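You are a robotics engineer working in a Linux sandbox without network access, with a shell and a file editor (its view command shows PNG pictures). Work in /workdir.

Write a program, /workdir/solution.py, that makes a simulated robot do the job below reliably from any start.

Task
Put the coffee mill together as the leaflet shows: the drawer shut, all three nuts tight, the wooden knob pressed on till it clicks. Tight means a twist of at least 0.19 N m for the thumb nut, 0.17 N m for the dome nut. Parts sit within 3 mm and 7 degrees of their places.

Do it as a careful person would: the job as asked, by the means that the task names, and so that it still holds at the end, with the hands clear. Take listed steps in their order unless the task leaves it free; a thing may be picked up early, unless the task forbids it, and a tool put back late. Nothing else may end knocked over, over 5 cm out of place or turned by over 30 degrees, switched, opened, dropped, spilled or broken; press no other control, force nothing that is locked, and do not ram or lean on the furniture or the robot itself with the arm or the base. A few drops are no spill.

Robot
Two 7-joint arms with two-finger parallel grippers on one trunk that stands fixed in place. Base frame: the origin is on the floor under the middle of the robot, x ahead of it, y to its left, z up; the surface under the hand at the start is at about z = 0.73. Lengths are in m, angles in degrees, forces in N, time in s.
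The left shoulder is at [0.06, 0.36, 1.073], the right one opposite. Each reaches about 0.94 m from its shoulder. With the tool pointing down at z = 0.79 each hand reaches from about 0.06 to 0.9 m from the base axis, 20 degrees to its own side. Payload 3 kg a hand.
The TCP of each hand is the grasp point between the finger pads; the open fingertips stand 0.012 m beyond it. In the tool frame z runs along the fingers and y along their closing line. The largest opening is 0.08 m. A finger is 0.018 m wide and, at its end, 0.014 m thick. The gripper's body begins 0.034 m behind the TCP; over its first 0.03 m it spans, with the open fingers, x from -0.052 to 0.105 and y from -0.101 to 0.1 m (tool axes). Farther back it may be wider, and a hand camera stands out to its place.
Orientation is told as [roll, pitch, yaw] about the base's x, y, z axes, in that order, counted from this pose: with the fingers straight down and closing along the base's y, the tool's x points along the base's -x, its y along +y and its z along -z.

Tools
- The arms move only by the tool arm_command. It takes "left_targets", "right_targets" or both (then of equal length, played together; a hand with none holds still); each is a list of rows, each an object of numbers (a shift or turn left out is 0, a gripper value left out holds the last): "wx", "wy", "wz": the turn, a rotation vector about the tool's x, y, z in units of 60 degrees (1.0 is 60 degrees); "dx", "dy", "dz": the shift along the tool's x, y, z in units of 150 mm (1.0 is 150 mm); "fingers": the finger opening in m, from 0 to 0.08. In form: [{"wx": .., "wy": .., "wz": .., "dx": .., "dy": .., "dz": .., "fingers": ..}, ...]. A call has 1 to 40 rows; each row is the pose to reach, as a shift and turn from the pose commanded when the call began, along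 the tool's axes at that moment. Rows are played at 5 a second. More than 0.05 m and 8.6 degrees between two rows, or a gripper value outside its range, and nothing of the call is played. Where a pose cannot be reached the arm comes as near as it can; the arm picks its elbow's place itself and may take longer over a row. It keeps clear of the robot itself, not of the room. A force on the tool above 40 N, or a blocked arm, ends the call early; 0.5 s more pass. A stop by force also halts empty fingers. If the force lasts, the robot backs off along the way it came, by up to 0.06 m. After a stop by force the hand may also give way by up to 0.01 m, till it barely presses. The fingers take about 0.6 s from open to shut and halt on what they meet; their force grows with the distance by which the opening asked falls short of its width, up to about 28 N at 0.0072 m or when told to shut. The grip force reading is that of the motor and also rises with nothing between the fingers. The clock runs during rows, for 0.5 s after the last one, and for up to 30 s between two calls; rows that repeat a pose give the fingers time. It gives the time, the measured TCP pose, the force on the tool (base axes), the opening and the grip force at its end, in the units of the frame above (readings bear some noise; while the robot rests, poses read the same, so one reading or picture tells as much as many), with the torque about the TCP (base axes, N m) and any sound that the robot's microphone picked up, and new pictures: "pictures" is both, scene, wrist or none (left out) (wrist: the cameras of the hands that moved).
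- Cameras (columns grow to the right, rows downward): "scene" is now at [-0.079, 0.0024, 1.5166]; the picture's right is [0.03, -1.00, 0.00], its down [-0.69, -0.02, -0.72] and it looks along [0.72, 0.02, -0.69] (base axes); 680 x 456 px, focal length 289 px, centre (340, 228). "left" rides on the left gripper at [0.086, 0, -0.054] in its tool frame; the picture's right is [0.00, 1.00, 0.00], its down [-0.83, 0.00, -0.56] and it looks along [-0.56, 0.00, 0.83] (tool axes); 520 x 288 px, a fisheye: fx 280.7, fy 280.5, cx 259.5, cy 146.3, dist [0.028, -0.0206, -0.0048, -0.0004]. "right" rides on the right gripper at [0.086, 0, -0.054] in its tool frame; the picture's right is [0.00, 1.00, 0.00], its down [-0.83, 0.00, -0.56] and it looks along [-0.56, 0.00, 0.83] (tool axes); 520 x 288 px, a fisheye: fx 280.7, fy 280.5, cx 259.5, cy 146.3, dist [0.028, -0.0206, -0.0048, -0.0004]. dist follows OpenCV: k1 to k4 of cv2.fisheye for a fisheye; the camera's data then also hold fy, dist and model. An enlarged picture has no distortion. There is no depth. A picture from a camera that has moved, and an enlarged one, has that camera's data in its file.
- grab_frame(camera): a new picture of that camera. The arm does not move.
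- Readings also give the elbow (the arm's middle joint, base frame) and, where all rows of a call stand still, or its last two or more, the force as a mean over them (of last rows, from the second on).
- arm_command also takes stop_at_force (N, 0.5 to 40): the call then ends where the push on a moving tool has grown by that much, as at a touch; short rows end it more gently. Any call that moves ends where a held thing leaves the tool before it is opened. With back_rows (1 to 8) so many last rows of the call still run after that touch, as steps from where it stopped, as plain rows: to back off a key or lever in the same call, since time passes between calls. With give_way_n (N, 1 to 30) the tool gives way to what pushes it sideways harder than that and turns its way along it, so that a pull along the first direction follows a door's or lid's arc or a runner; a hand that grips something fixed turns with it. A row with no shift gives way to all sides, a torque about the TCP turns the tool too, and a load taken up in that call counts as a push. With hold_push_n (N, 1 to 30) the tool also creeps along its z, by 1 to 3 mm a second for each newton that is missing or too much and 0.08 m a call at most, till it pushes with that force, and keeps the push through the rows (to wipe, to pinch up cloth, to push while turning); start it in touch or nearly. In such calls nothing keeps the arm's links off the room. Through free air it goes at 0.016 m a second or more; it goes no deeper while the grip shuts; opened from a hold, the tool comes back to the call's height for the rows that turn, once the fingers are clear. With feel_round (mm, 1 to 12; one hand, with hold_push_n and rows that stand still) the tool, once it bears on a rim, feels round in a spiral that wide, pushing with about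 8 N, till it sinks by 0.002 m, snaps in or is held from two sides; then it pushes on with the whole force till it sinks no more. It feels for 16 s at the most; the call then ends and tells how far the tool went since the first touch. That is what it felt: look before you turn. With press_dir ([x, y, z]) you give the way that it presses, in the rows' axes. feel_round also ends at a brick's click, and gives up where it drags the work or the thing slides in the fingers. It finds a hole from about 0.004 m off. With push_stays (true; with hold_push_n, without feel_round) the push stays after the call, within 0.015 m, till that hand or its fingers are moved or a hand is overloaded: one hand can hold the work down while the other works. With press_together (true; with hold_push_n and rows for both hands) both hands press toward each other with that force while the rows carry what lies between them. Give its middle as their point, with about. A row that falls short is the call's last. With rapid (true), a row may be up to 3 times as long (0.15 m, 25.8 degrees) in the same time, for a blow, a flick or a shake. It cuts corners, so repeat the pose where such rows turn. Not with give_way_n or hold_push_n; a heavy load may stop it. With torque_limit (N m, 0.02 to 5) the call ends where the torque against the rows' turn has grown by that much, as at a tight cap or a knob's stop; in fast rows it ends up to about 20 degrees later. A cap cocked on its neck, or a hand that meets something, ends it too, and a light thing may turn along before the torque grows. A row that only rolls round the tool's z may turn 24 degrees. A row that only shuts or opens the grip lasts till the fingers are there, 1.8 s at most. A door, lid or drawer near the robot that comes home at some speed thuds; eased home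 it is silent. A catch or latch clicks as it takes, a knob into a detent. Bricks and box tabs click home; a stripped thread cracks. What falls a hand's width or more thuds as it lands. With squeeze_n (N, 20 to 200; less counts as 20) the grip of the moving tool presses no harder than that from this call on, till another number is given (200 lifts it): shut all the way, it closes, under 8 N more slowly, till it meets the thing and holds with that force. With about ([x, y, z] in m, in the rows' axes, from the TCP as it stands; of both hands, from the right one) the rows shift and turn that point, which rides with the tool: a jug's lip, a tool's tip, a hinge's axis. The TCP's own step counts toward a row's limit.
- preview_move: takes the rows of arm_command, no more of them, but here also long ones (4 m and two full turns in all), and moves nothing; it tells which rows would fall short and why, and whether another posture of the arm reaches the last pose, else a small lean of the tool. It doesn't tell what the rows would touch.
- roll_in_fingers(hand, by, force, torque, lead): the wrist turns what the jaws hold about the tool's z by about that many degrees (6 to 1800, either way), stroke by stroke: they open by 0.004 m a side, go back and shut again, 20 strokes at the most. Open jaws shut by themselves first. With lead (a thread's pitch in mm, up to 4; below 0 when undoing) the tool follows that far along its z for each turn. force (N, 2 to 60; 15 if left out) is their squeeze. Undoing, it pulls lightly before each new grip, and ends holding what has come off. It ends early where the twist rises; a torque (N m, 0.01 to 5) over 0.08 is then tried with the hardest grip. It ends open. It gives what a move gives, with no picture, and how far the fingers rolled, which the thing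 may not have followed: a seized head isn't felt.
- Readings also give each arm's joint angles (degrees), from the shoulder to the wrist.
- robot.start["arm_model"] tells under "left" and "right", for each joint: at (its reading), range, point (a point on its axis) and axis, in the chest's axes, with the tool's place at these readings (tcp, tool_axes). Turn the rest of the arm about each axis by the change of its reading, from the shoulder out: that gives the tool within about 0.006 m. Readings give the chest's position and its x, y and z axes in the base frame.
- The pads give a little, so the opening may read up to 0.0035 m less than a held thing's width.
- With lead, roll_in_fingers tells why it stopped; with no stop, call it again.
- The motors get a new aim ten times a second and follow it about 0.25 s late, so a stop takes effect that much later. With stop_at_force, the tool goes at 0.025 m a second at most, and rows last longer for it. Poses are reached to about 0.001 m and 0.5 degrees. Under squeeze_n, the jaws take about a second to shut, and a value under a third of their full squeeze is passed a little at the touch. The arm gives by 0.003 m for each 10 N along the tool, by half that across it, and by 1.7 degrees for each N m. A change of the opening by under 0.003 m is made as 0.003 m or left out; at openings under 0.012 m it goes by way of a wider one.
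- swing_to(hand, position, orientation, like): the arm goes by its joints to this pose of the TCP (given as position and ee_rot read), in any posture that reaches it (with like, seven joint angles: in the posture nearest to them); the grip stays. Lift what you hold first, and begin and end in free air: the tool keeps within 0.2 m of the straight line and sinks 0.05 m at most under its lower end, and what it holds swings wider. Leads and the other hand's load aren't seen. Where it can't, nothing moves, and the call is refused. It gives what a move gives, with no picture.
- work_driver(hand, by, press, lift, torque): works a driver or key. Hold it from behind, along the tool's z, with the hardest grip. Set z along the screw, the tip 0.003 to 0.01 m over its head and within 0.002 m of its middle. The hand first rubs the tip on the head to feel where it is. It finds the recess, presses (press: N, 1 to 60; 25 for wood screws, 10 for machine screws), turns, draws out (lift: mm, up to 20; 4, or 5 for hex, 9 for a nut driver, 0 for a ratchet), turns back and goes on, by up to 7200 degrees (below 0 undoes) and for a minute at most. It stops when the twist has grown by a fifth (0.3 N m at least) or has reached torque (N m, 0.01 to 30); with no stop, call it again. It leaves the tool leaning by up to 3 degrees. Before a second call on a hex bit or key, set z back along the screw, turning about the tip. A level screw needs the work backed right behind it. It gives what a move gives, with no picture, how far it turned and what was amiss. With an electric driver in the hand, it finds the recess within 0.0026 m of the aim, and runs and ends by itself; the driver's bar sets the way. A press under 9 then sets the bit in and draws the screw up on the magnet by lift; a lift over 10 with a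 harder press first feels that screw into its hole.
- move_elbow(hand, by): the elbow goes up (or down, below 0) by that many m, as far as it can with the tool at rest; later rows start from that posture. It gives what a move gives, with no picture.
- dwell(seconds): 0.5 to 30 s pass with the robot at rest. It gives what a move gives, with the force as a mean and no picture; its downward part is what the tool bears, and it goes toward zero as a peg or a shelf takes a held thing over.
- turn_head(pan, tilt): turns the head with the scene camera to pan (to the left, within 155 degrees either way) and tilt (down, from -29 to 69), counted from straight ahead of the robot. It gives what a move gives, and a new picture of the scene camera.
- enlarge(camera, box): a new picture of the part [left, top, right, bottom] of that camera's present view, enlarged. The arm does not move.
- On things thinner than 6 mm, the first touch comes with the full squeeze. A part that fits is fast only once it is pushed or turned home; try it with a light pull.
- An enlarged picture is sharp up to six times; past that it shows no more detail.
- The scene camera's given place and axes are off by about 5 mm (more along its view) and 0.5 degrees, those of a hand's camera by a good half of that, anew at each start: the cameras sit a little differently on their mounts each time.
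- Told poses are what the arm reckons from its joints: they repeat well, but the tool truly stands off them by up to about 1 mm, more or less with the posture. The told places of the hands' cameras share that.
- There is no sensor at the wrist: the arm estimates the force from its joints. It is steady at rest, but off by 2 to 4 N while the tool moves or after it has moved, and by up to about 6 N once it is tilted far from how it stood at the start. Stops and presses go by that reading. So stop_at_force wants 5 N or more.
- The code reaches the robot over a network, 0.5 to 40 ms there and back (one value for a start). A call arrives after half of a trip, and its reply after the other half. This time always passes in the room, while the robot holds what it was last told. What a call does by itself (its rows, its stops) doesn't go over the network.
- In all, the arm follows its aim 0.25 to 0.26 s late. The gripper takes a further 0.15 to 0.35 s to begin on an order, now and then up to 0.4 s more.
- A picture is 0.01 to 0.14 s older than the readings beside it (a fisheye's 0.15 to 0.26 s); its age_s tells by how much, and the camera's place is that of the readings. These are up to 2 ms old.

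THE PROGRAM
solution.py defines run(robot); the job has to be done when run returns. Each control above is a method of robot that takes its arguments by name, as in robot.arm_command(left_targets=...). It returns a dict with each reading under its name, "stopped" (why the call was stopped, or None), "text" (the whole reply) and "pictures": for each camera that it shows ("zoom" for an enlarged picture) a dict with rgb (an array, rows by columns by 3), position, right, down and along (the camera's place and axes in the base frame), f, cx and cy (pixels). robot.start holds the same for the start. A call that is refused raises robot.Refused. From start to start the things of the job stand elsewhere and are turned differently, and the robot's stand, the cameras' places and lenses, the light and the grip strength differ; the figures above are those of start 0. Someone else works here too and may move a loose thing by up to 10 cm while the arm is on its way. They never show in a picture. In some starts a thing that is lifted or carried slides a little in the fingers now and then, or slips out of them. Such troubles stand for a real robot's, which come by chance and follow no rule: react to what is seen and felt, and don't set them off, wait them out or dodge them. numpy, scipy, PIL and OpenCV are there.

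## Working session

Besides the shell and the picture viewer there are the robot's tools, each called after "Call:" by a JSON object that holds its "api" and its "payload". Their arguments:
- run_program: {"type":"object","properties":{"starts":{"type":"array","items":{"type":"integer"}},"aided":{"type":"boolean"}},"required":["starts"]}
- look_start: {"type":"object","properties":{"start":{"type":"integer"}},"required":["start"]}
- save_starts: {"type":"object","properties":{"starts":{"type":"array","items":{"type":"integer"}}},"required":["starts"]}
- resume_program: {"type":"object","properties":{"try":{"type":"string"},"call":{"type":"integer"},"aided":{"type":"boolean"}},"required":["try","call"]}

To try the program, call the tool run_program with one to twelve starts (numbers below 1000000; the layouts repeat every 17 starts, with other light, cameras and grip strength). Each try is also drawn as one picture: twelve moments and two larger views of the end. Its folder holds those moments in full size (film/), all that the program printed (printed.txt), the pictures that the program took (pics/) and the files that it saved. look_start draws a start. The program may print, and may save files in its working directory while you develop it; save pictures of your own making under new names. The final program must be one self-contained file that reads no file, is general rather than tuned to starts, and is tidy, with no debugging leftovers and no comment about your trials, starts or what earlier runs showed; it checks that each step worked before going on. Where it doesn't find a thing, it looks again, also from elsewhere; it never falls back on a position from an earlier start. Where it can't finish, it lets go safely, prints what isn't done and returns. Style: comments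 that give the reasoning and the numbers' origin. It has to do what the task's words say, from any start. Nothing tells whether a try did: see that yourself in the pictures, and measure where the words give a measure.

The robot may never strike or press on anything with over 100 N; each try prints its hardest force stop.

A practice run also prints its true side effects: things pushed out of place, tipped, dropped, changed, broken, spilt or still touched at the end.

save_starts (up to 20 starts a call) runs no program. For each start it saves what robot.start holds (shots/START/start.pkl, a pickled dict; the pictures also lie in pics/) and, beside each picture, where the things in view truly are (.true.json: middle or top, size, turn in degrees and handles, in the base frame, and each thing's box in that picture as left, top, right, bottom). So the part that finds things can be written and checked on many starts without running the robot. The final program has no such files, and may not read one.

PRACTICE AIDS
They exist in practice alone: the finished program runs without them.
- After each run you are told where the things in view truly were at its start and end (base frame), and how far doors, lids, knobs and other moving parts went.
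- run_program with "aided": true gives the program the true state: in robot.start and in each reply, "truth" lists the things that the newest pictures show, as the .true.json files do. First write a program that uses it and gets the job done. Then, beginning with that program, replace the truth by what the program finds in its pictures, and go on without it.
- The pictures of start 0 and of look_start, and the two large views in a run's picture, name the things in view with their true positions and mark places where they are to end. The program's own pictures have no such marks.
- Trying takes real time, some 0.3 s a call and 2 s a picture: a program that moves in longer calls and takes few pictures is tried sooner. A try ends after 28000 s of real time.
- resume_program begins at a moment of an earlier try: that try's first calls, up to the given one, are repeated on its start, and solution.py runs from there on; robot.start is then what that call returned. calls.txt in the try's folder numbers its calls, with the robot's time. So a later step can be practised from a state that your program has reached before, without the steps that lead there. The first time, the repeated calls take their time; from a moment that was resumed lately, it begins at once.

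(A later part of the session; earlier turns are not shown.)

```bash
cd /workdir; cat src/60_bench.py
```

```text
# ------------------------------------------------------------------ the bench

TABLE_FRONT = 0.53  # x of its edge
FOUND = 0.4  # merit from which a part counts as seen in a plan
FAR_LEANS = (0, 15, -20, -35, -46)  # for merely moving a part; at -46 the arm reaches farthest
AT_EASE = 25  # degrees more to spare in the wrist where it leans far to the side, which is reckoned less exactly


class Hold:
    """A way to take a part: the TCP's place in its frame, its width there and how much wider the jaws open (mm).

    across: the hand's yaws in the part's frame (None if any will do).
    """

    def __init__(self, point, width, spare=16, across=None):
        self.point, self.across = np.array(point) * MM, across
        self.width, self.opening = width * MM, (width + spare) * MM


class Grip:
    """A hand's pose on a hold, in the part's frame."""

    def __init__(self, hand, hold, pose):
        self.hand, self.hold, self.pose = hand, hold, pose


class Part:
    """holds: the first serves to fit it, with the hand at one of the leans; the others only to move it.

    cover: the share of its picture that has its material's hue (upright steel faces mirror the table).
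    falls: the tilts at which its profile lets it lie; waist: how far from its foot (mm) it is then taken.
    """

    def __init__(self, name, shape, material, *holds, leans=(0,), cover=0.7, falls=(), waist=0):
        self.name, self.shape, self.holds, self.leans = name, shape, holds, leans
        self.material, self.cover, self.waist = material, cover, waist * MM * UP
        tilted = [Pose(R=turn([0, tilt, 0])) for tilt in falls]
        self.rests = [Pose()] + [pose.raised(-pose.at(shape.hull)[:, 2].min()) for pose in tilted]
        self.base = self.place = None  # once it is in the mill, its place is counted from the case
        self.goal = None  # where it is let go in the mill, counted likewise
        self.lost = True  # its pose, if it has one, is then only the last that was known
        self.doubtful = False  # whether it may have fallen over
        self.held = self.done = False

    @property
    def pose(self):
        return self.base.pose @ self.place if self.base else self.place

    @pose.setter
    def pose(self, pose):
        self.place = self.base.pose.inverse() @ pose if self.base else pose

    def rest_on(self, base, pose):
        self.base = base
        self.pose = pose

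    @property
    def middle(self):
        return self.pose.at(self.shape.middle)

    @property
    def top(self):
        return float(self.pose.at(self.shape.hull)[:, 2].max())

    @property
    def fallen(self):
        return self.pose.tilt > 30


def headroom(points, floor=TABLE):
    """How far the points keep above the table, or before its edge."""
    return float(np.maximum(points[:, 2] - floor, TABLE_FRONT - points[:, 0]).min())


def off_the_table(pose):
    """A hand's pose, raised if need be: leaning, a corner of a fingertip or of its body hangs lower than the tips did."""
    return pose.raised(max(0, 1.5 * MM - headroom(pose.at(hand_points(0))), 4 * MM - headroom(pose.at(HAND_BODY))))


def room(points, things):
    """The least distance from the points to a thing (shape, pose); 0.1 m if it is more."""
    low, high, least = points.min(axis=0), points.max(axis=0), 0.1
    for shape, pose in things:
        middle = pose.at(shape.middle)
        if np.linalg.norm(middle - np.clip(middle, low, high)) < shape.radius + least:
            least = min(least, shape.distance(pose.local(points)))
    return least


def apart(shape, pose, things):
    """The least distance between a shape and the things."""
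    return min([room(pose.at(shape.hull), things)] + [room(at.at(other.hull), [(shape, pose)]) for other, at in things])


def hand_room(hand, poses, points, things):
    """The least room round these points of a hand, and round its forearm, at these poses."""
    wrists = np.array([hand.wrist(pose, bend) for pose in poses for bend in (0, 0.8)])
    forearm = np.vstack([wrists + along * unit(hand.shoulder - wrists) for along in (0, 0.06, 0.12, 0.18)])
    return min(room(np.vstack([pose.at(points) for pose in poses]), things), room(forearm, things) - 0.06)


def find_grips(hand, part, pose, things, fitting=True):
    """The grips that a hand has on a part at this pose, the best first: to fit it, or just to move it."""
    found = []
    for hold in [] if pose.tilt > 30 else part.holds[:1] if fitting else part.holds:
        radial = heading(pose.p - hand.shoulder)
        yaws = radial + np.arange(0, 360, 15) if hold.across is None else pose.yaw + np.array(hold.across)
        points = hand_points(hold.opening)
        for lean, yaw in grid(part.leans if fitting else FAR_LEANS, yaws):
            grip = off_the_table(stance(pose.at(hold.point), yaw, lean))
            if not hand.reaches(grip) and not fitting:  # the last 6 mm are won with the fingertips
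                grip = grip @ Pose(6 * MM * UP * (hold.width > 0.02))
            if hand.reaches(grip, STRETCH if fitting else FULL_STRETCH):
                free = hand_room(hand, [grip, grip.raised(30 * MM)], points, things)
                strain = abs(wrap(yaw + 25 * hand.outward)) * 0.02 + abs(lean) * 0.1 + 8 * (not hand.reaches(grip))
                if free > 4 * MM:
                    found.append((strain - min(free / MM, 15), Grip(hand, hold, pose.inverse() @ grip)))
    return [grip for _, grip in sorted(found, key=lambda row: row[0])]


def fallen_grips(hand, part, pose, things, leans, spare=0):
    """The grips that a hand has on a part that has fallen to this pose, with the jaws closing across its axis."""
    hold = part.holds[0]
    yaws = np.arange(0, 360, 30) if pose.tilt > 135 else heading(pose.R[:, 2]) + np.array([0, 180])
    for lean, yaw in grid(leans, yaws):
        grip = off_the_table(stance(pose.at(part.waist), yaw, lean))
        if (hand.reaches(grip, FULL_STRETCH, spare) and room(grip.at(HAND_BODY), [(part.shape, pose)]) > 2 * MM
                and hand_room(hand, [grip, grip.raised(30 * MM)], hand_points(hold.opening), things) > 4 * MM):
            yield Grip(hand, hold, pose.inverse() @ grip)


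def ways_up(hand, part, pose, things):
    """The ways for a hand to tip a fallen part onto its foot, or from its head onto its side, as (grip, pose).

    The hand leans as far one way as the table allows, and then the other; the part rocks over the last 15 degrees.
    """
    height = TABLE + max(part.waist[2], 22 * MM)
    most = max(lean for lean in range(0, 54, 2) if headroom(stance([1, 0, height], 0, lean).at(HAND_BODY)) > 4 * MM)
    goal = 90 * (pose.tilt > 135)
    for grip in fallen_grips(hand, part, pose, things, (-50, -42, -30), AT_EASE):
        there = pose @ grip.pose
        tipped = stance(there.p, there.yaw, min(most, pose.tilt - goal - there.tilt)) @ grip.pose.inverse()
        if abs(tipped.tilt - goal) < 15:
            tipped = tipped.raised(-headroom(tipped.at(part.shape.hull)))
            yield grip, off_the_table(tipped @ grip.pose) @ grip.pose.inverse()


class Bench:
    """Where the parts are, and the ways between them."""

    def __init__(self):
        # The fingertips end 12 mm under the TCP: 1.5 mm over the table, or 1 mm over a shoulder.
        # The case is taken between its bore and its right side, the drawer by its left wall.
        self.case = Part("case", CASE, WOOD, Hold((0, -44.5, 89), 49, 11, [0]))
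        self.drawer = Part("drawer", DRAWER, WOOD, Hold((28, 51.85, 36), 5, across=[0]), leans=(15,))
        self.ring_burr = Part("ring burr", RING_BURR, STEEL, Hold((0, 0, 29.5), 53.7), falls=(70, 180), waist=22)
        self.cone_burr = Part("cone burr", CONE_BURR, STEEL, Hold((0, 0, 88), 10), cover=0.08, falls=(96.6, 90), waist=62)
        # The spindle comes up 42 mm over the hopper's grip: only a leaning palm lets it pass.
        self.hopper = Part("hopper", HOPPER, WOOD, Hold((0, 0, 50), 30.4, 6, [0, 180]), leans=(-36,))
        self.thumb_nuts = [Part("thumb nut", THUMB_NUT, BRASS, Hold((0, 0, 19), 24), falls=(66, 90, 180), waist=18)
                           for _ in STUDS]
        self.bush = Part("brass bush", BUSH, BRASS, Hold((0, 0, 19), 22), falls=(53, 90, 180), waist=12)
        self.setting_ring = Part("setting ring", SETTING_RING, STEEL, Hold((0, 0, 13.5), 34))
        self.collar = Part("steel collar", COLLAR, STEEL, Hold((0, 0, 13.5), 18), falls=(90,), waist=9)
        self.crank = Part("crank", CRANK, STEEL, Hold((0, -22, 13.5), 17.6, across=[90]), Hold((0, -CRANK_THROW, 25), 7.8))
        self.dome_nut = Part("dome nut", DOME_NUT, STEEL, Hold((0, 0, 15), 24.4), falls=(61, 90, 151, 180), waist=15)
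        self.knob = Part("wooden knob", KNOB, WOOD, Hold((0, 0, 30), 28.2), falls=(82,), waist=27)
        self.parts = [self.case, self.drawer, self.ring_burr, self.cone_burr, self.hopper, *self.thumb_nuts,
                      self.bush, self.setting_ring, self.collar, self.crank, self.dome_nut, self.knob]
        self.site = None  # where the case is to stand

    def standing(self, *skip):
        return [part for part in self.parts if not (part.lost or part.held or part in skip)]

    def things(self, *skip):
        return [(part.shape, part.pose) for part in self.standing(*skip)]

    def identify(self, plans, fallen):
        """Finds the lost parts in the plans, the large ones first; also on their sides if they may have fallen."""
        missing = [part for part in self.parts if part.lost]
        groups = [[part] for part in missing if not part.shape.round] + [[part for part in missing if part.shape.round]]
        for group in groups:
            sightings, riders = [], [part for part in self.parts if part.base in group]
            for plan in plans:
                plan.screen(self.things(*riders))
                for shape, part in {part.shape: part for part in group}.items():
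                    for rest in part.rests if fallen else part.rests[:1]:
                        sightings += [(merit, shape, pose, plan) for merit, pose in plan.seek(part, rest)]
                if len(group) == 1 and any(row[0] > 0.75 for row in sightings):
                    break

            def votes(sighting):  # small parts can pass for one another in one view, but not in two
                _, shape, pose, _ = sighting
                same = [row for row in sightings if row[1] is shape and flat(row[2].p - pose.p) < 14 * MM
                        and row[2].R[:, 2] @ pose.R[:, 2] > 0.95]
                return sighting[0] + shape.round * sum(
                    max([0] + [row[0] for row in same if row[3] is plan]) for plan in plans if plan is not sighting[3])

            for merit, shape, pose, _ in sorted(sightings, key=lambda row: (-round(votes(row), 3), -row[0])):
                for part in group:
                    if merit > FOUND and part.shape is shape and part.lost and apart(shape, pose, self.things(*riders)) > -3 * MM:
                        part.pose, part.lost, part.doubtful = pose, False, fallen and len(part.rests) > 1

    def confirm(self, plans, reach):
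        """Fits the loose parts to the plans anew; those that are no longer there are lost.

        A lost part is taken back only on better evidence, and not at all if it can fall over.
        """
        for part in self.parts:
            if part.pose and not (part.base or part.held or part.lost and part.rests[1:]):
                for plan in plans:
                    plan.screen(self.things(part))
                rated = [plan.rate(part, part.pose, reach) for plan in plans if plan.shows(part.shape, part.pose)]
                if rated:
                    merit, pose = max(rated, key=lambda row: row[0])
                    part.lost = merit < FOUND + 0.2 * part.lost
                    if not part.lost:
                        part.pose = pose

    def free_round(self, hand, poses, gap):
        """The least room round a hand and its load at these poses. A lost part may stand anywhere."""
        points = hand_points(gap)
        if hand.part:
            points = np.vstack([points, hand.held.at(hand.part.shape.hull)])
        floor = max([TABLE] + [part.top for part in self.parts if part.lost and part.pose])
        return min(hand_room(hand, poses, points, self.things()), *(headroom(pose.at(points), floor) for pose in poses))

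    def travel(self, hand, goal, rest=0, fingers=None):
        """Up, across and down, no higher than it takes to pass 15 mm clear of everything."""
        gap = max(hand.gap, fingers or 0)

        def clear(poses, level):
            return self.free_round(hand, [pose.raised(level - pose.p[2]) for pose in poses], gap) > 15 * MM

        way = [hand.aim, *hand.between(hand.aim, goal.raised(hand.aim.p[2] - goal.p[2]), 20 * MM)]
        levels = max(hand.aim.p[2], goal.p[2]) + np.arange(0, 0.25, 0.015)
        level = next((level for level in levels if clear(way, level)), levels[-1])
        path = [way[0].raised(level - way[0].p[2]), goal.raised(level - goal.p[2]), goal]
        # A load goes slowly and stays low till it has to rise, so that it comes to no harm if it is dropped.
        for k in range(len(way) - 1 if hand.part else 0, 0, -1):
            path[0] = way[k].raised(level - way[k].p[2])
            while level - 0.015 >= hand.aim.p[2] and clear(way[:k + 1], level - 0.015):
                level -= 0.015
            path[:0] = [way[k - 1].raised(level - way[k].p[2]), way[k].raised(level - way[k].p[2])]
        if path[0].p[2] > hand.aim.p[2] + 0.1 * MM and not hand.go(path[0]):
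            raise Trouble("a hand met something on its way up")
        hand.raise_elbow()
        stride = (20 if hand.part else 40) * MM
        for poses in path[1:], [goal]:  # after a wide turn of the wrist the arm may need a second go
            if not hand.go(*poses, stride=stride, rest=rest, fingers=fingers):
                break
            if hand.miss(goal)[0] < 6 * MM:
                return
            if hand.miss(goal)[0] > 20 * MM:
                break
        raise Trouble("a hand did not get where it was sent")

    def park(self, hand):
        """Takes a hand to its own side; one with a load stays low over the table."""
        home = stance([0.48, 0.33 * hand.outward, 1.0], 0)
        if hand.part:
            home = Pose([0.62, 0.33 * hand.outward, TABLE + 0.1], hand.aim.R)
        if hand.miss(home)[0] > 0.01:
            self.travel(hand, home)

    # The case stands at the limit of both arms' reach, so it is first brought to a site near
    # the table's front edge, square to the robot; the drawer then comes in from over that edge.

    def in_the_way(self, part, site, hands):
        """Whether a part has to be moved before the mill grows at the site."""
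        if apart(part.shape, part.pose, [(CASE, site), (DRAWER, site.shifted([-0.19, 0, 0]))]) < 12 * MM:
            return True
        things = self.things(part, self.case, self.drawer)
        now, then = (any(find_grips(hand, part, part.pose, things + mill, False) for hand in hands)
                     for mill in ([], self.mill_at(site, part)))
        return now and not then

    def mill_at(self, site, part):
        """The bulk of the mill by the time that a part's turn comes."""
        later = self.parts.index(part) > self.parts.index(self.cone_burr)
        return [(CASE, site)] + [(CONE_BURR, site.raised(0.063))] * later

    def choose_site(self, hands):
        """The site that asks for the fewest parts to be moved."""
        costs = []
        for x, y in grid(TABLE_FRONT + np.array([0.1, 0.12, 0.14]), np.arange(-0.04, 0.101, 0.01)):
            site, cost = upright([x, y, TABLE]), 3 * abs(y - 0.03) + 3 * abs(x - 0.65)
            for part in self.standing(self.case, self.drawer):
                if flat(part.middle - site.p) < 0.24:
                    things = self.things(part, self.case, self.drawer) + self.mill_at(site, part)
                    gap = apart(part.shape, part.pose, [(CASE, site)])
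                    cost += gap < 12 * MM or not any(find_grips(hand, part, part.pose, things) for hand in hands)
                    cost += 5 * max(0, 0.06 - gap)
            costs.append((cost, site))
        return min(costs, key=lambda row: row[0])[1]

    def free_spot(self, part, grip, good=None, pose=None, shun=(), margin=35 * MM):
        """The nearest place where this grip can set a part down, and that is `good(pose, things)` for what comes next.

        pose: how it is to rest there, if not as it does now. shun: more things to keep away from.
        """
        others, hand, pose = self.things(part), grip.hand, pose or part.pose
        things = others + ([] if self.case.done or not self.site else self.mill_at(self.site, self.knob))
        middle, points = pose.at(part.shape.middle) * [1, 1, 0], hand_points(grip.hold.opening)
        # A long part is set square to the robot, which is how its holds are easiest to reach.
        turns = sorted(range(-135, 181, 45), key=abs) if part.shape.round else np.array([0, 25, -25]) - pose.yaw
        spots = grid(np.arange(0.57, 0.78, 0.02), np.arange(-0.38, 0.381, 0.02), [0])
        for spot in sorted(spots, key=lambda spot: flat(spot - middle)):
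            for there in (upright(spot, angle) @ pose.shifted(-middle) for angle in turns):
                held = there @ grip.pose
                if (there.at(part.shape.hull)[:, 0].min() > TABLE_FRONT + 0.025
                        and hand.reaches(held, spare=AT_EASE * part.fallen)
                        and apart(part.shape, there, [*things, *shun]) > margin
                        and hand_room(hand, [held, held.raised(0.03)], points, others) > 0.01
                        and (not good or good(there, things))):
                    return there
        return None
```

```bash
cd /workdir; cat src/70_handling.py
```

```text
# ------------------------------------------------------- measuring and taking

LOOK_REST = 4  # rows at rest before a picture: the arm lags by 0.26 s, and so does the camera
SEATED = 2.5 * MM  # under the 3 mm that the task allows, and half the height of the lowest rim that a part can catch on
BAND = 0.2  # y of the middle of the left half of the work
# Stations (x, y, z, yaw, lean) from which a hand's camera sees a band of the table, y counted from its
# middle: from the front and from outside; then from inside and from behind, which shows what the mill hides.
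SURVEY = (((0.65, 0, 1.05, 0, -10), (0.72, 0.06, 1.03, -70, -14)),
          ((0.72, -0.06, 1.05, 60, -14), (0.82, -0.02, 1.04, -170, -20)))


class Handler:
    def __init__(self, robot):
        self.link = Link(robot)
        self.hands = self.left, self.right = Hand(self.link, "left"), Hand(self.link, "right")
        self.bench = Bench()

    def use(self, hand):
        """Gets the other hand out of this one's way."""
        self.bench.park(self.left if hand is self.right else self.right)

    def empty_hands(self):
        return [hand for hand in (self.right, self.left) if not hand.part]

    def scan(self, hand, band, stations):
        """Plans of a band of the table, from those of the stations that the hand reaches; all as for the left hand."""
        plans, side = [], hand.outward
        middle, half = np.array([TABLE_FRONT + 0.22, band * side]), np.array([0.22, 0.23])
        for x, y, z, yaw, lean in stations:
            station = stance([x, (band + y) * side, z], yaw * side, lean)
            if hand.reaches(station, FULL_STRETCH):
                self.bench.travel(hand, station, rest=LOOK_REST, fingers=WIDE)
                tiles = [hand.look(spot, 0.145) for spot in grid([0.63, 0.85], (band + np.array([-0.1, 0.12])) * side, [TABLE])]
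                plans.append(Plan(tiles, middle - half, middle + half))
        return plans

    def survey(self, near=None):
        """Looks over the table with the empty hands, from more sides while a part is missing. Gives the plans.

        near: where a lost part was last; the first looks are centred on that.
        """
        bench, plans = self.bench, {hand: [] for hand in self.empty_hands()}
        for stations, spot in [(stations, near) for stations in SURVEY] + [(SURVEY[0], None)] * (near is not None):
            untouched = not any(part.pose for part in bench.parts)
            for hand in plans:
                band = BAND if spot is None else spot[1] * hand.outward
                if band > -0.12:
                    if not untouched:
                        self.use(hand)
                    plans[hand] += self.scan(hand, np.clip(band, 0, 0.32), stations)
            every = sum(plans.values(), [])
            bench.confirm(every, 3)
            bench.identify(every, not untouched)
            if not any(part.lost for part in bench.parts):
                break
        return plans

    def sight(self, hand, part, margin=6 * MM, focus=None):
        """A view of a part, or of the ball (middle, radius) of it that matters."""
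        middle, radius = focus or (part.middle, part.shape.radius)
        return hand.look(middle, radius + margin, self.bench.things(part))

    def sights(self, hand, part, stations, fingers=None, focus=None):
        views = []
        for station in stations:
            self.bench.travel(hand, station, rest=LOOK_REST, fingers=fingers)
            views.append(self.sight(hand, part, focus=focus))
        return views

    def hover(self, hand, point, least):
        """The lowest level, from `least` up, at which the hand can turn right round over a point."""
        for level in least + np.arange(0, 0.2, 0.005):
            poses = [stance([*point[:2], level], yaw) for yaw in range(0, 360, 20)]
            if self.bench.free_round(hand, poses, hand.gap) > 16 * MM:
                break
        return level

    def both_sides(self, hand, point, least, yaw):
        """Two stations over a point, the second at this yaw. From two sides, height and distance come apart."""
        level, yaw = self.hover(hand, point, least), hand.unwound(yaw)
        other = yaw - 140 * np.sign(yaw + 30 * hand.outward + 0.1)
        other = np.clip(other * -hand.outward, -70, 200) * -hand.outward
        return [stance([*point[:2], level], angle) for angle in (other, yaw)]

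    def abreast(self, hand, station, aside):
        """A station, after those so far to its left and right that the hand can get to."""
        sides = [station @ Pose([0, shift, 0]) for shift in (aside, -aside)]
        return [side for side in sides if hand.reaches(side, FULL_STRETCH)
                and self.bench.free_round(hand, [side], WIDE) > 10 * MM] + [station]

    def calibrate(self, hand, part):
        """Finds how the camera sits on its mount, from views of one part from all round, near and far."""
        views = []
        level = self.hover(hand, part.middle, part.top + 25 * MM)
        for yaw, back, aside, up in ((-65, 0, 0, 0), (15, 25, 30, 0), (95, 0, 0, 0), (175, 25, -30, 0), (70, 30, 0, 80)):
            turned = stance([*part.middle[:2], level + up * MM], -yaw * hand.outward)
            self.bench.travel(hand, turned @ Pose([back * MM, aside * MM, 0]), rest=LOOK_REST)
            views.append(self.sight(hand, part, 12 * MM))
        fit = fit_mount(views, part.shape, part.pose)
        if not fit.sure:
            raise Astray(part)
        part.pose, hand.eye = upright(fit.pose.p, fit.pose.yaw), hand.eye @ fit.mount
        return fit.mount

    def refit(self, part, views, reach=4, rise=0.5):
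        """Fits a part to the views; it may be off by reach (mm and degrees), and by rise in height."""
        spread = (reach, reach, rise, 0, 0, reach)
        start = views[0].settle(part.shape, part.pose, 2 * reach)
        fit = max((fit_shape(views, part.shape, pose, spread, within) for pose, within in ((start, 2), (part.pose, reach))),
                  key=lambda fit: sum(fit.support))
        if not fit.sure:
            raise Astray(part)
        part.pose, part.lost = fit.pose, False

    def review(self, part, views):
        """Fits a part in each way that it can rest on the table: from afar, a nut on its head passes for one on its foot."""
        shape, steps, fits = part.shape, np.arange(-6, 7, 1.5) * MM, []
        for rest in part.rests:
            lying, rest = rest.tilt % 180 > 1, rest.shifted(-rest.at(shape.middle) * [1, 1, 0])
            yaws = part.pose.yaw - rest.yaw + np.arange(0, 360, 5 if lying else 360)
            guesses = [upright([*part.middle[:2], TABLE], yaw) @ rest for yaw in yaws]
            spread = (2, 2, 0.5, 2, 2, 3) if lying else (2, 2, 0, 0, 0, 0)
            fits.append(best_fit(views, shape, guesses, grid(steps, steps, [0]), spread, tries=2))
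        fit, axis = max(fits, key=lambda fit: sum(fit.support)), part.pose.R[:, 2]
        if not fit.sure:
            raise Astray(part)
        part.pose = fit.pose
        if fit.pose.R[:, 2] @ axis < 0.97:
            raise Trouble(f"the {part.name} does not rest as it seemed to")

    def measure(self, hand, part, stations, fingers=None, focus=None, **limits):
        self.refit(part, self.sights(hand, part, stations, fingers, focus), **limits)

    def unmoved(self, hand, part):
        """Whether one look from where the hand is shows a part within 2 mm of where it was."""
        view = self.sight(hand, part)
        fit = fit_shape([view], part.shape, part.pose, (2, 2, 1, 0, 0, 1), 2)
        return fit.sure and view.across(part.shape, fit.pose, part.pose) < 2 * MM

    def check_load(self, hand):
        """Looks whether the held part has slid in the fingers, and notes how it sits. Tells whether it was made out."""
        shape, held = hand.part.shape, hand.held
        view = hand.look(hand.load.at(shape.middle), shape.radius + 8 * MM, self.bench.things())
        view.camera, view.screens = hand.eye, [(other, hand.pose.inverse() @ pose) for other, pose in view.screens]
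        spread = (1, 1, 1, 1, 2, 2)
        # Between flat pads a part can slide in x and z, and swing about the closing line.
        swung = [held.swung([0, pitch, 0], np.zeros(3)) for pitch in np.arange(-27, 28, 3 if shape.radius < 30 * MM else 1.5)]
        stayed = fit_shape([view], shape, held, spread, 1.5)
        slid = best_fit([view], shape, swung, grid(np.arange(-13, 14), [0], np.arange(-16, 9)) * MM, spread, 1.5, 6)
        fit = slid if slid.support[0] > stayed.support[0] + 0.05 else stayed
        # The picture and the grip agree to 1 mm, and to a degree more for a long part.
        if fit.sure and view.across(shape, fit.pose, held) > 1 * MM + 0.015 * shape.radius:
            hand.held = fit.pose
        return fit.sure

    def take(self, part, grip, lift=15 * MM):
        """Measures a part, grips it and lifts it."""
        hand, hold = grip.hand, grip.hold
        self.use(hand)
        goal = part.pose @ grip.pose
        if goal.tilt < 1 and part.shape.round:
            stations = self.both_sides(hand, part.middle, part.top + 30 * MM, goal.yaw)
        else:
            stations = self.abreast(hand, goal.raised(part.top + 70 * MM - goal.p[2]), 60 * MM)
        (self.review if part.doubtful else self.refit)(part, self.sights(hand, part, stations, hold.opening))
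        found = part.pose @ grip.pose
        goal = off_the_table(Pose(found.p, yawed(found.yaw - goal.yaw) @ goal.R))  # the lean stays as planned
        # A last look from just above, in case someone has moved it meanwhile.
        self.bench.travel(hand, goal.raised(part.top + 20 * MM - goal.p[2]), rest=LOOK_REST)
        if not self.unmoved(hand, part):
            raise Astray(part)
        if hand.go(goal, stride=5 * MM, stop_at_force=8) or hand.miss(goal)[0] < 2 * MM:
            hand.trim(goal)
            hand.set_fingers(0.0, 6)
        if abs(hand.gap - hold.width) > 4 * MM:
            hand.set_fingers(hold.opening, 4)
            raise Astray(part)
        held = hand.pose.inverse() @ part.pose
        part.held, part.doubtful, hand.part, hand.grip = True, part.fallen, part, grip
        hand.held = held.shifted([0, -held.at(hold.point)[1], 0])  # the jaws draw it to their middle
        hand.go(goal.raised(lift), stride=8 * MM)

    def moves(self, part, takers, shun=()):
        """The ways to bring a part on toward where one of the takers can take it to fit it, as (grip, pose)."""
        bench, things = self.bench, self.bench.things(part)
        hands = sorted(self.empty_hands(), key=lambda hand: flat(part.middle - hand.shoulder))

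        def handy(pose, things):
            if part.fallen:
                return any(any(ways_up(hand, part, pose, things)) for hand in hands)
            return any(len(find_grips(hand, part, pose, things)) > 3 * part.shape.round for hand in takers)

        for hand in hands if part.fallen else ():
            for grip, pose in ways_up(hand, part, part.pose, things):
                yield grip, bench.free_spot(part, grip, pose=pose)
        for hand in hands:
            grips = (list(fallen_grips(hand, part, part.pose, things, FAR_LEANS)) if part.fallen
                     else find_grips(hand, part, part.pose, things, fitting=False))
            for grip in grips[:4]:
                yield grip, bench.free_spot(part, grip, handy, shun=shun)

    def relay(self, part, takers):
        """Moves a part to a handier place, or raises it if it has fallen. If it is hemmed in, moves a neighbour away."""
        bench = self.bench
        near = sorted((other for other in bench.standing(part, bench.case) if not other.base),
                      key=lambda other: apart(part.shape, part.pose, [(other.shape, other.pose)]))
        for moved in [part] + [other for other in near[:3] if flat(other.middle - part.middle) < 0.14]:
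            # The case's outline serves to keep a palm's width free round the part.
            ways = self.moves(part, takers) if moved is part else self.moves(moved, self.hands, [(CASE, upright(part.middle))])
            for grip, pose in ways:
                if pose:
                    self.take(moved, grip)
                    return self.set_down(grip.hand, pose)
        raise Trouble(f"no hand can get at the {part.name}")

    def grip_for(self, part, hand):
        """The grip with which a hand is to fit a part, which is first brought within its reach."""
        for _ in range(8):
            if part.lost:
                raise Astray(part)
            for grip in find_grips(hand, part, part.pose, self.bench.things(part)):
                return grip
            self.relay(part, [hand])
        raise Trouble(f"the {part.name} cannot be brought within reach")

    def let_go(self, hand):
        hand.unload()
        hand.set_fingers(hand.grip.hold.opening, 4)
        hand.go(hand.aim.raised(40 * MM), stride=15 * MM, rest=LOOK_REST)

    def lower(self, hand, *way):
        """Sinks the held part along its way: the poses at which it enters something, and last its seat.

        Tells whether it got there.
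        """
        *entries, seat = way
        for entry in entries:
            if not hand.go(hand.bearing(entry, 2), stride=5 * MM, stop_at_force=8):
                break
            hand.trim(hand.bearing(entry, 2), hand.held.p)

        def short():
            return hand.load.p[2] - seat.p[2]

        # The force reads up to 4 N off once the arm moves, so a first stop may be a false one.
        for force in 6, 9:
            if short() > 1.5 * MM:
                hand.go(hand.bearing(seat, -1.5), stride=3 * MM, stop_at_force=force)
        # A bush that has entered its bore may bind there; a push fit takes up to 25 N.
        for force in (13, 19, 25) if hand.part is self.bench.bush else ():
            if 1.5 * MM < short() < 4 * MM:
                hand.go(rest=8, hold_push_n=force)
        return short() < SEATED

    def peck(self, hand, seat):
        """Tries a part that has caught on a rim a little to each side, lifted each time so that it drags nothing."""
        for aside, angle in grid([0.9, 1.8], np.arange(0, 360, 60)):
            tried = seat.shifted(yawed(angle + 30 * aside) @ [aside * MM, 0, 0])
            rim = tried.raised(hand.load.p[2] - seat.p[2] + 1 * MM)
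            hand.go(hand.aim.raised(3 * MM))
            if self.lower(hand, rim, tried):
                return True
        return False

    def set_down(self, hand, pose):
        part = hand.part
        self.bench.travel(hand, hand.bearing(pose, 20), rest=LOOK_REST)
        self.check_load(hand)
        self.lower(hand, pose)
        self.let_go(hand)
        rest = min(part.rests, key=lambda rest: abs(rest.tilt - pose.tilt))
        yaw = heading(part.pose.R[:, 2]) if 0 < rest.tilt < 179 else part.pose.yaw
        part.pose = upright([*part.pose.p[:2], TABLE], yaw) @ rest

    def spot_for(self, hand):
        """A pose on the table for the held part: where it was taken if there is still room. None if there is none."""
        part, bench = hand.part, self.bench
        pose = part.pose if part.fallen else upright([*part.pose.p[:2], TABLE], part.pose.yaw)
        if apart(part.shape, pose, bench.things()) > 10 * MM:
            return pose
        return bench.free_spot(part, hand.grip, pose=pose) or bench.free_spot(part, hand.grip, pose=pose, margin=8 * MM)

    def put_back(self, hand):
        spot = self.spot_for(hand)
        if not spot:
            raise Trouble(f"there is no room to set the {hand.part.name} down")
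        self.use(hand)
        self.set_down(hand, spot)
```

```bash
cd /workdir; cat src/00_head.py src/20_parts.py src/40_fit.py; cat src/50_hand.py
```

```text
import cv2
import numpy as np
from scipy.spatial.transform import Rotation

MM = 0.001
UP = np.array([0.0, 0.0, 1.0])


# ------------------------------------------------------------------ the parts
# Sizes in mm, measured in enlarged pictures. Each frame has its origin in the middle
# of the part's foot, z up, as the part stands on the table and later in the mill.

STUDS = {"near": (-50.0, 50.0), "far": (50.0, -50.0)}  # the case's x runs from front to back
STUD = [(85, 3), (100, 3), (101, 2)]
CRANK_THROW = 92.4
EAR = 70.7  # half the studs' diagonal

CASE = Shape(
    3.0,
    slab(73.5, 0.6, 7, show="b"),
    slab(64.8, 10, 76.5, show="u"),
    slab(69, 76.5, 84.7, show="bt"),
    box(-64.8, 57, -55, 55, 10, 54, cut=True, show="tu", sides=[0, 3]),
    bore(21.9, 76.5, 85.1, rims=[1]),
    *(Round(STUD, at, rims=[2]) for at in STUDS.values()))

# The drawer's origin is behind its front panel, x pointing into the case.
DRAWER = Shape(
    2.5,
    box(0, 114.1, -54.35, 54.35, 0, 38, sides=[0, 1, 2]),
    box(-7.9, 0, -58.8, 58.8, 0, 45.5),
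    box(0, 109.1, -49.35, 49.35, 4, 38, cut=True, show="t", sides=[0, 1, 2]),
    Round([(0, 4.7), (9, 4.7), (9, 8.6), (16.6, 8.6)], rims=[], frame=Pose([-7.9, 0, 23.4], turn([0, -90, 0]))))

RING_BURR = Shape(1.5, Round([(0, 21), (16, 21), (16, 26.85), (24, 26.85)], rims=[0, 3]), bore(17.8, 0, 24, rims=[1]))

CONE_BURR = Shape(
    1.0,
    Round([(0, 15.2), (4, 15.2), (25.5, 8), (25.5, 5), (95, 5), (96, 4.1)], rims=[0, 2]),
    Round([(96, 3.6), (103.3, 3.6)], rims=[], outline=False),
    Round([(103.3, 2.5), (113, 2.5), (114, 1.5)], rims=[2]))
# The square for the crank, near the top of the cone burr's spindle.
SQUARE = Shape(0.35, slab(3.1, 96, 102.8), Round([(102.8, 2.5), (114, 2.5)], rims=[], outline=False))

# The hopper's x runs along the bridge, its y along the ears.
HOPPER = Shape(
    1.5,
    Round([(0, 34), (9, 34), (9, 24.7), (20, 32.6), (24, 33.8), (42, 39.1)], rims=[0, 1, 5]),
    Round([(12, 20), (42, 36.45)], cut=True, rims=[1]),
    box(-10.9, 10.9, -EAR, EAR, 0, 4.9, show="bt", sides=[1, 3]),
    *(Round([(0, 10.9), (4.9, 10.9)], (0, y), rims=[]) for y in (-EAR, EAR)),
    *(bore(3.5, 0, 4.9, at=(0, y), rims=[1]) for y in (-EAR, EAR)),
    Prism([(-38.4, -6), (-3, -15.2), (3, -15.2), (38.4, -6), (38.4, 6), (3, 15.2), (-3, 15.2), (-38.4, 6)],
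          42, 47, show="t"),
    bore(8.05, 42, 47, rims=[1]))

THUMB_NUT = Shape(0.8, Round([(0, 6.6), (12.4, 6.6), (12.4, 12.1), (21.7, 12.1)], rims=[0, 2, 3]))
BUSH = Shape(0.8, Round([(0, 7.25), (5, 7.25), (5, 11), (13, 11)], rims=[0, 2, 3]), bore(5.27, 0, 13, rims=[1]))
SETTING_RING = Shape(1.0, Round([(0, 17.1), (8, 17.1)]), bore(5.27, 0, 8, rims=[1]))
COLLAR = Shape(0.7, Round([(0, 8.9), (9.8, 8.9)]), bore(5.27, 0, 10, rims=[1]))

# The crank's origin is under its square hole, the pin toward -y.
CRANK = Shape(
    1.2,
    Round([(0, 10.4), (8.3, 10.4)], rims=[]),
    Prism([(-9.3, -5.5), (-5.7, -97), (-2.9, -100.7), (2.9, -100.7), (5.7, -97), (9.3, -5.5)],
          0, 8.3, show="bt", sides=range(5)),
    slab(3.43, 0, 8.3, cut=True, show="t"),
    Round([(8.3, 3.9), (25, 3.9), (26.3, 2.8)], (0, -CRANK_THROW), rims=[2]))

DOME_NUT = Shape(0.8, Round([(0, 8), (7.8, 8), (7.8, 12.3), (17.6, 12.3), (21.5, 7.1), (23, 2)], rims=[0, 2, 3]))
KNOB = Shape(1.0, Round([(0.3, 8.75), (8, 8.75), (12, 9.5), (17, 11.4), (22, 13.3), (27, 14.2), (32, 13.8),
                         (36, 12.3), (39, 9), (40, 4)], rims=[0]))


def gripper_shape(gap):
    """Palm and fingers in the hand's frame, a little oversize: they only serve to mask what they hide."""
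    half = gap / 2 / MM - 0.5
    fingers = [box(-11, 11, *sorted((side * half, side * (half + thick))), low, high)
               for side in (1, -1) for thick, low, high in ((16, -13, 8), (28, 8, 34))]
    return Shape(8.0, box(-20, 20, -101, 101, 33, 60), *fingers)


# ------------------------------------------------------------- fitting models

class Fit:
    """pose: where the shape is; support: in each view, the share of its edges found there."""

    def __init__(self, pose, support, mount):
        self.pose, self.support, self.mount = pose, support, mount
        # A true fit finds 0.7 to 0.95 of the edges, less in glare or grain; a false one 0.15 to 0.3.
        self.sure = min(support) > 0.4 and np.mean(support) > 0.5


def fit_shape(views, shape, pose, spread, reach, mount_spread=(0,) * 6):
    """Moves a shape till its edges lie on those of the pictures.

    spread: how far the pose may be off (x, y, z in mm, three turns in degrees; 0 holds it).
    reach: mm within which edges are first sought; it narrows to 0.4 mm.
    mount_spread: the same for the camera on its mount, which is then fitted too.
    """
    spread = np.r_[spread, mount_spread].astype(float)
    cameras = [view.camera for view in views]
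    moved, mount, support = np.zeros(12), Pose(), [0.0] * len(views)
    rounds = int(np.ceil(np.log(max(reach, 0.4) / 0.4) / np.log(1.5)))
    for reach in [reach, *np.geomspace(reach, 0.4, rounds + 1)]:
        slopes, gaps, weights, owners = [], [], [], []
        for k, view in enumerate(views):
            view.camera = cameras[k] @ mount
            points, pixels, normals = view.outline(shape, pose)
            if len(points) < 8:
                continue
            points = pose.at(points)
            seen = view.camera.local(points)
            scale = view.f / seen[:, 2] * MM
            fine = scale.mean()
            offset, strength = view.find_edges(pixels, normals, max(reach * fine, 2.5), reach * fine / 6)
            # How far each edge point goes along its normal for each mm or degree of change.
            pull = np.c_[normals, -np.sum(normals * seen[:, :2], axis=1) / seen[:, 2]]
            push = pull @ view.camera.R.T
            slopes.append(np.c_[push, np.radians(np.cross((points - pose.p) / MM, push)),
                                -pull, -np.radians(np.cross(seen / MM, pull))])
            gaps.append(offset / scale)
            # Grain makes edges up to 0.015 strong. A picture counts as 30 points good to a pixel.
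            weights.append(np.clip((strength - 0.015) / 0.08, 0, 1) * min(1, 30 / len(points)) * min(fine, 16) ** 2)
            owners.append(np.c_[np.full(len(points), k), strength, np.maximum(0.3, 1.5 / scale)])
        if not slopes:
            break
        slopes, gaps, weights = np.vstack(slopes) * spread, np.concatenate(gaps), np.concatenate(weights)
        step = np.zeros(12)
        for _ in range(8):
            trust = weights / (1 + ((slopes @ step - gaps) / max(0.12, reach / 4)) ** 2)
            step = np.linalg.solve(slopes.T @ (slopes * trust[:, None]) + np.eye(12), slopes.T @ (trust * gaps) - moved)
        moved += step
        change = step * spread * np.tile([MM, MM, MM, 1, 1, 1], 2)
        pose, mount = pose.nudged(change[:6]), mount @ Pose().nudged(change[6:])
        owner, strength, near = np.vstack(owners).T
        found = (abs(slopes @ step - gaps) < near) & (strength > 0.025)
        support = [float(found[owner == k].mean()) if (owner == k).any() else 0.0 for k in range(len(views))]
    for view, camera in zip(views, cameras):
        view.camera = camera
    return Fit(pose, support, mount)


def best_fit(views, shape, guesses, shifts, spread, reach=3, tries=1):
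    """Fits a shape from those of the guesses, each with that one of the shifts, at which it lies best on edges."""
    scores = np.array([sum(view.match(shape, pose, shifts, 0.4 * reach * MM) for view in views) for pose in guesses])
    starts = [guesses[k].shifted(shifts[scores[k].argmax()]) for k in np.argsort(-scores.max(axis=1))[:tries]]
    return max((fit_shape(views, shape, start, spread, reach) for start in starts), key=lambda fit: sum(fit.support))


def fit_mount(views, shape, pose):
    """Fits a shape that stands on the table, and with it the camera's place on its mount, which may be 10 mm off."""
    steps = np.arange(-18, 19, 2) * MM
    guesses = [pose.swung(UP * angle, pose.at(shape.middle)) for angle in ([0] if shape.round else [-2, 0, 2])]
    fits = [best_fit([view], shape, guesses, grid(steps, steps, steps), (3, 3, 3, 0, 0, 2), 4) for view in views]
    # The shape's own error is the same in all views in the base's axes, the camera's in the camera's.
    shares = np.array([np.c_[np.eye(3)[:, :2], view.camera.R] for view in views])
    shifts = np.array([fit.pose.p - pose.p for fit in fits])
    trust = np.array([fit.support for fit in fits]) ** 2
    for _ in range(5):
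        errors = np.linalg.lstsq(np.vstack(shares * trust[..., None]), np.concatenate(shifts * trust), rcond=None)[0]
        trust = 1 / np.hypot(1, np.linalg.norm(shares @ errors - shifts, axis=1, keepdims=True) / MM)
    rough = Pose(-errors[2:])
    for view in views:
        view.camera = view.camera @ rough
    start = upright(pose.p + [*errors[:2], 0], fits[trust.argmax()].pose.yaw)
    fit = fit_shape(views, shape, start, (4, 4, 0, 0.1, 0.1, 3), 3, (3, 3, 4, 0.4, 0.4, 0.4))
    return Fit(fit.pose, fit.support, rough @ fit.mount)


# ------------------------------------------------------------------ the hands
# A hand's frame is the tool's turned upside down: at the TCP, x away from the
# camera, y along the closing line, z up the fingers. Upright, it is the base's frame yawed.

TO_TOOL = np.array([-1.0, 1.0, -1.0])
# From shoulder to wrist the arm is 0.719 m long; it moves finely only short of that.
STRETCH, FULL_STRETCH = 0.695, 0.712
WIDE = 0.08  # the jaws' largest opening


class Trouble(Exception):
    """Something did not go as planned."""


class Astray(Trouble):
    """A part is not where it was believed to be."""

    def __init__(self, part):
        super().__init__(f"the {part.name} was not where it should be")
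        self.part = part


def lattice(x0, x1, y0, y1, z0, z1, step=14):
    """Points in a box (mm), near enough to each other that no part fits between them."""
    spans = (x0, x1), (y0, y1), (z0, z1)
    return grid(*(np.linspace(a, b, int(np.ceil(abs(b - a) / step)) + 1) for a, b in spans)) * MM


# The palm, the box on its front, the camera, the wrist and its bulge, as the other hand's camera sees them.
HAND_BODY = np.vstack([lattice(-20, 20, -101, 101, 34, 34), lattice(-26, 26, -101, 101, 62, 114, 26),
                       lattice(28, 52, -20, 20, 44, 84, 20), lattice(-108, -70, -14, 14, 42, 84, 21),
                       lattice(-48, 48, -48, 48, 110, 210, 32), lattice(-33, 33, -92, -70, 115, 155, 22)])


def hand_points(gap):
    half = gap / 2 / MM
    fingers = [lattice(-10, 10, side * half, side * (half + thick), low, high)
               for side in (1, -1) for thick, low, high in ((14, -12, 8), (26, 20, 34))]
    return np.vstack([HAND_BODY, *fingers])


class Link:
    """The robot, with its latest readings and what it has heard."""

    def __init__(self, robot):
        self.robot, self.readings, self.sounds = robot, robot.start, ""

    def call(self, name, **arguments):
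        try:
            reply = getattr(self.robot, name)(**arguments)
        except self.robot.Refused as refusal:
            raise Trouble(f"the robot refused a call ({refusal})") from None
        if "clock" in reply:
            self.readings = reply
        self.sounds += str(reply.get("heard") or "")
        return reply


def stance(point, yaw, lean=0.0):
    """A hand's pose; lean tips the fingers forward, away from the camera."""
    return Pose(point, yawed(yaw) @ turn([0, -lean, 0]))


class Hand:
    def __init__(self, link, side):
        self.link, self.side = link, side
        self.outward = 1 if side == "left" else -1
        self.shoulder = np.array([0.06, 0.36 * self.outward, 1.073])
        picture = link.robot.start["pictures"][side]
        self.lens = picture
        self.eye = self.told_eye = self.pose.inverse() @ told_camera(picture)
        self.aim = self.pose  # the pose last commanded, from which rows are counted
        self.part = self.grip = self.held = None  # what it holds, how, and that part's pose in the hand's frame

    def read(self, name):
        return self.link.readings[f"{self.side}_{name}"]

    @property
    def pose(self):
        return Pose(self.read("position"), Rotation.from_euler("xyz", self.read("ee_rot"), degrees=True).as_matrix())

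    @property
    def gap(self):
        return self.read("finger_gap")

    @property
    def load(self):
        return self.pose @ self.held

    def bearing(self, pose, above=0.0):
        """The hand's pose that has its load at this pose, or so many mm above it."""
        return (pose @ self.held.inverse()).raised(above * MM)

    def unwound(self, yaw):
        """The yaw within the full turn whose middle is that of the last joint, 70 degrees inward."""
        middle = -70 * self.outward
        return middle + wrap(yaw - middle)

    def split(self, pose):
        """An orientation as a yaw followed by a tilt."""
        tilt = unit(np.cross(UP, pose.R[:, 2])) * pose.tilt
        return self.unwound(heading((turn(-tilt) @ pose.R)[:, 0])), tilt

    def wrist(self, pose, bend=0.0):
        """The middle of the wrist: 207 mm up the tool, and 88 mm off it toward the forearm (see arm_model).

        bend: how high over the shoulder the forearm's line passes; 0 with the arm stretched.
        """
        way = pose.local(self.shoulder + bend * UP) * [1, 1, 0]
        return pose.at(0.207 * UP + 0.088 * unit(way))

    def bends_to(self, pose, spare):
        """Whether the wrist takes a pose with the elbow up, with 11 degrees and so many more to spare.

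        Where it does not, the arm swings its elbow aside, and there is a wall at the table's right end, at y = -0.6.
        """
        span = self.wrist(pose) - self.shoulder
        ahead, length = unit(span * [1, 1, 0]), min(np.linalg.norm(span), 0.719)
        # Forearm (0.393 m) and upper arm (0.327 m) make a triangle with the span; the elbow's crook adds 12 degrees.
        dip = np.arccos((0.393 ** 2 - 0.327 ** 2 + length ** 2) / (2 * 0.393 * length)) - np.arcsin(span[2] / length)
        dip, down = np.degrees(dip) + 12, np.degrees(np.arctan2(pose.R[2, 2], -pose.R[:, 2] @ ahead))
        slope = np.radians(min(dip, down - 20))
        roll = heading(ahead) - self.split(pose)[0]
        roll += wrap(heading((np.cos(slope) * ahead - np.sin(slope) * UP) @ pose.R) - roll)
        # The sixth joint lifts the fingers 33 degrees over the forearm's line; the seventh rolls from -119 to 209.
        return down > dip - 22 + spare and abs(roll * self.outward - 44) < 152 - spare

    def reaches(self, pose, stretch=STRETCH, spare=0):
        """Whether the arm takes a pose, and keeps away from the wall and from the other hand's parking place."""
        wrist = self.wrist(pose)
        return (np.linalg.norm(wrist - self.shoulder) < stretch and wrist[1] > -0.45 + 2 * spare * MM
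                and pose.p[1] * self.outward > -0.16 and self.bends_to(pose, spare))

    def between(self, start, goal, stride):
        """Poses from start to goal, within a row's limits: 50 mm and 8.6 degrees, or 24 of pure roll."""
        (yaw0, tilt0), (yaw1, tilt1) = self.split(start), self.split(goal)
        swing = np.hypot(yaw1 - yaw0, np.linalg.norm(tilt1 - tilt0))
        shift = np.linalg.norm(goal.p - start.p)
        rolls = shift < 1e-9 and max(start.tilt, goal.tilt) < 1e-4
        # A stop acts 0.25 s late and the arm gives 3 mm for 10 N: sinking 12 mm a row, a hit stays under 90 N.
        sink = (start.p[2] - goal.p[2]) / (12 * MM)
        count = int(np.ceil(max(shift / stride, sink, swing / (20 if rolls else 7.5)) - 1e-6))
        return [Pose(start.p + s * (goal.p - start.p),
                     turn(tilt0 + s * (tilt1 - tilt0)) @ yawed(yaw0 + s * (yaw1 - yaw0)))
                for s in np.arange(1, count + 1) / count]

    def rows(self, poses, fingers=None):
        back, rows = self.aim.inverse(), []
        for pose in poses:
            step = back @ pose
            values = np.r_[step.p * TO_TOOL / 0.15, turn_vector(step.R) * TO_TOOL / 60]
            rows.append(dict(zip(("dx", "dy", "dz", "wx", "wy", "wz"), map(float, values))))
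            if fingers is not None:
                rows[-1]["fingers"] = min(float(fingers), WIDE)
        return rows

    def go(self, *goals, stride=40 * MM, rest=0, fingers=None, **options):
        """Through the goals, then `rest` rows at the last one. Tells whether nothing stopped it."""
        poses, start = [], self.aim
        for goal in goals:
            poses += self.between(start, goal, stride)
            start = goal
        poses += [start] * rest
        while poses:
            batch, poses = poses[:40], poses[40:]
            reply = self.link.call("arm_command", **{self.side + "_targets": self.rows(batch, fingers)}, **options)
            self.aim = batch[-1]
            # A stop, a pose out of reach and a steady push all leave the aim where the hand is.
            if reply["stopped"] or "hold_push_n" in options or self.miss(self.aim)[0] > 6 * MM:
                self.aim = self.pose
            if self.part and (self.gap < 1.5 * MM or "left the tool" in (reply["stopped"] or "")):
                raise Astray(self.unload())
            if reply["stopped"]:
                return False
        return True

    def raise_elbow(self):
        """Turns of the wrist walk the elbow sideways bit by bit, and there is a wall on the right."""
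        ahead = unit((self.wrist(self.pose) - self.shoulder) * [1, 1, 0])
        if abs(np.cross(ahead, self.read("elbow") - self.shoulder)[2]) > 55 * MM:
            self.link.call("move_elbow", hand=self.side, by=0.2)

    def unload(self):
        part, self.part = self.part, None
        part.pose, part.held = self.load, False
        return part

    def trim(self, goal, point=(0, 0, 0), within=0.3 * MM):
        """Brings a point of the hand (given in its frame) to where the goal puts it, seen from above.

        The joints stick and then slip past their aim by a few tenths of a mm, so only
        part of the error is taken out at a time.
        """
        for _ in range(5):
            error = self.pose.at(point) - goal.at(point)
            if flat(error) < within:
                break
            self.aim = self.aim.shifted(0.6 * error * [1, 1, 0])
            if not self.go(goal, rest=1):
                break

    def set_fingers(self, gap, rows=5, **options):
        return self.go(rest=rows, fingers=gap, **options)

    def miss(self, goal):
        """How far the hand is from a pose: m and degrees."""
        return (float(np.linalg.norm(goal.p - self.pose.p)),
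                float(np.linalg.norm(turn_vector(goal.R @ self.pose.R.T))))

    def fisheye(self, points):
        seen = (self.pose @ self.eye).local(points)
        aside = np.linalg.norm(seen[:, :2], axis=1, keepdims=True)
        angle = np.minimum(np.arctan2(aside, seen[:, 2:]), 1.2)
        angle = angle * np.polyval([*self.lens["dist"][::-1], 1], angle ** 2)
        lens = self.lens
        return [lens["cx"], lens["cy"]] + [lens["f"], lens["fy"]] * angle * seen[:, :2] / np.maximum(aside, 1e-9)

    def look(self, middle, radius, screens=()):
        """An enlarged view of a ball of space. The hand must have rested: pictures lag by 0.26 s."""
        size = np.array(self.lens["rgb"].shape[1::-1])
        pixel = self.fisheye(np.array([middle]))[0]
        # Past six times (a box of 48 pixels) an enlargement gains nothing.
        half = np.clip(self.lens["f"] * radius / np.linalg.norm(middle - self.pose.at(self.eye.p)), 24, 190)
        pixel = np.clip(pixel, 12, size - 12)
        corners = np.clip([pixel - half, pixel + half], 0, size).round().astype(int)
        picture = self.link.call("enlarge", camera=self.side, box=corners.ravel().tolist())["pictures"]["zoom"]
        # The camera's axes come with more digits than the hand's angles.
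        hand = Pose(self.pose.p, told_camera(picture).R @ self.told_eye.R.T)
        own = [(gripper_shape(self.gap), Pose())] + ([(self.part.shape, self.held)] if self.part else [])
        return View(picture, hand @ self.eye, [*screens, *((shape, hand @ pose) for shape, pose in own)])
```

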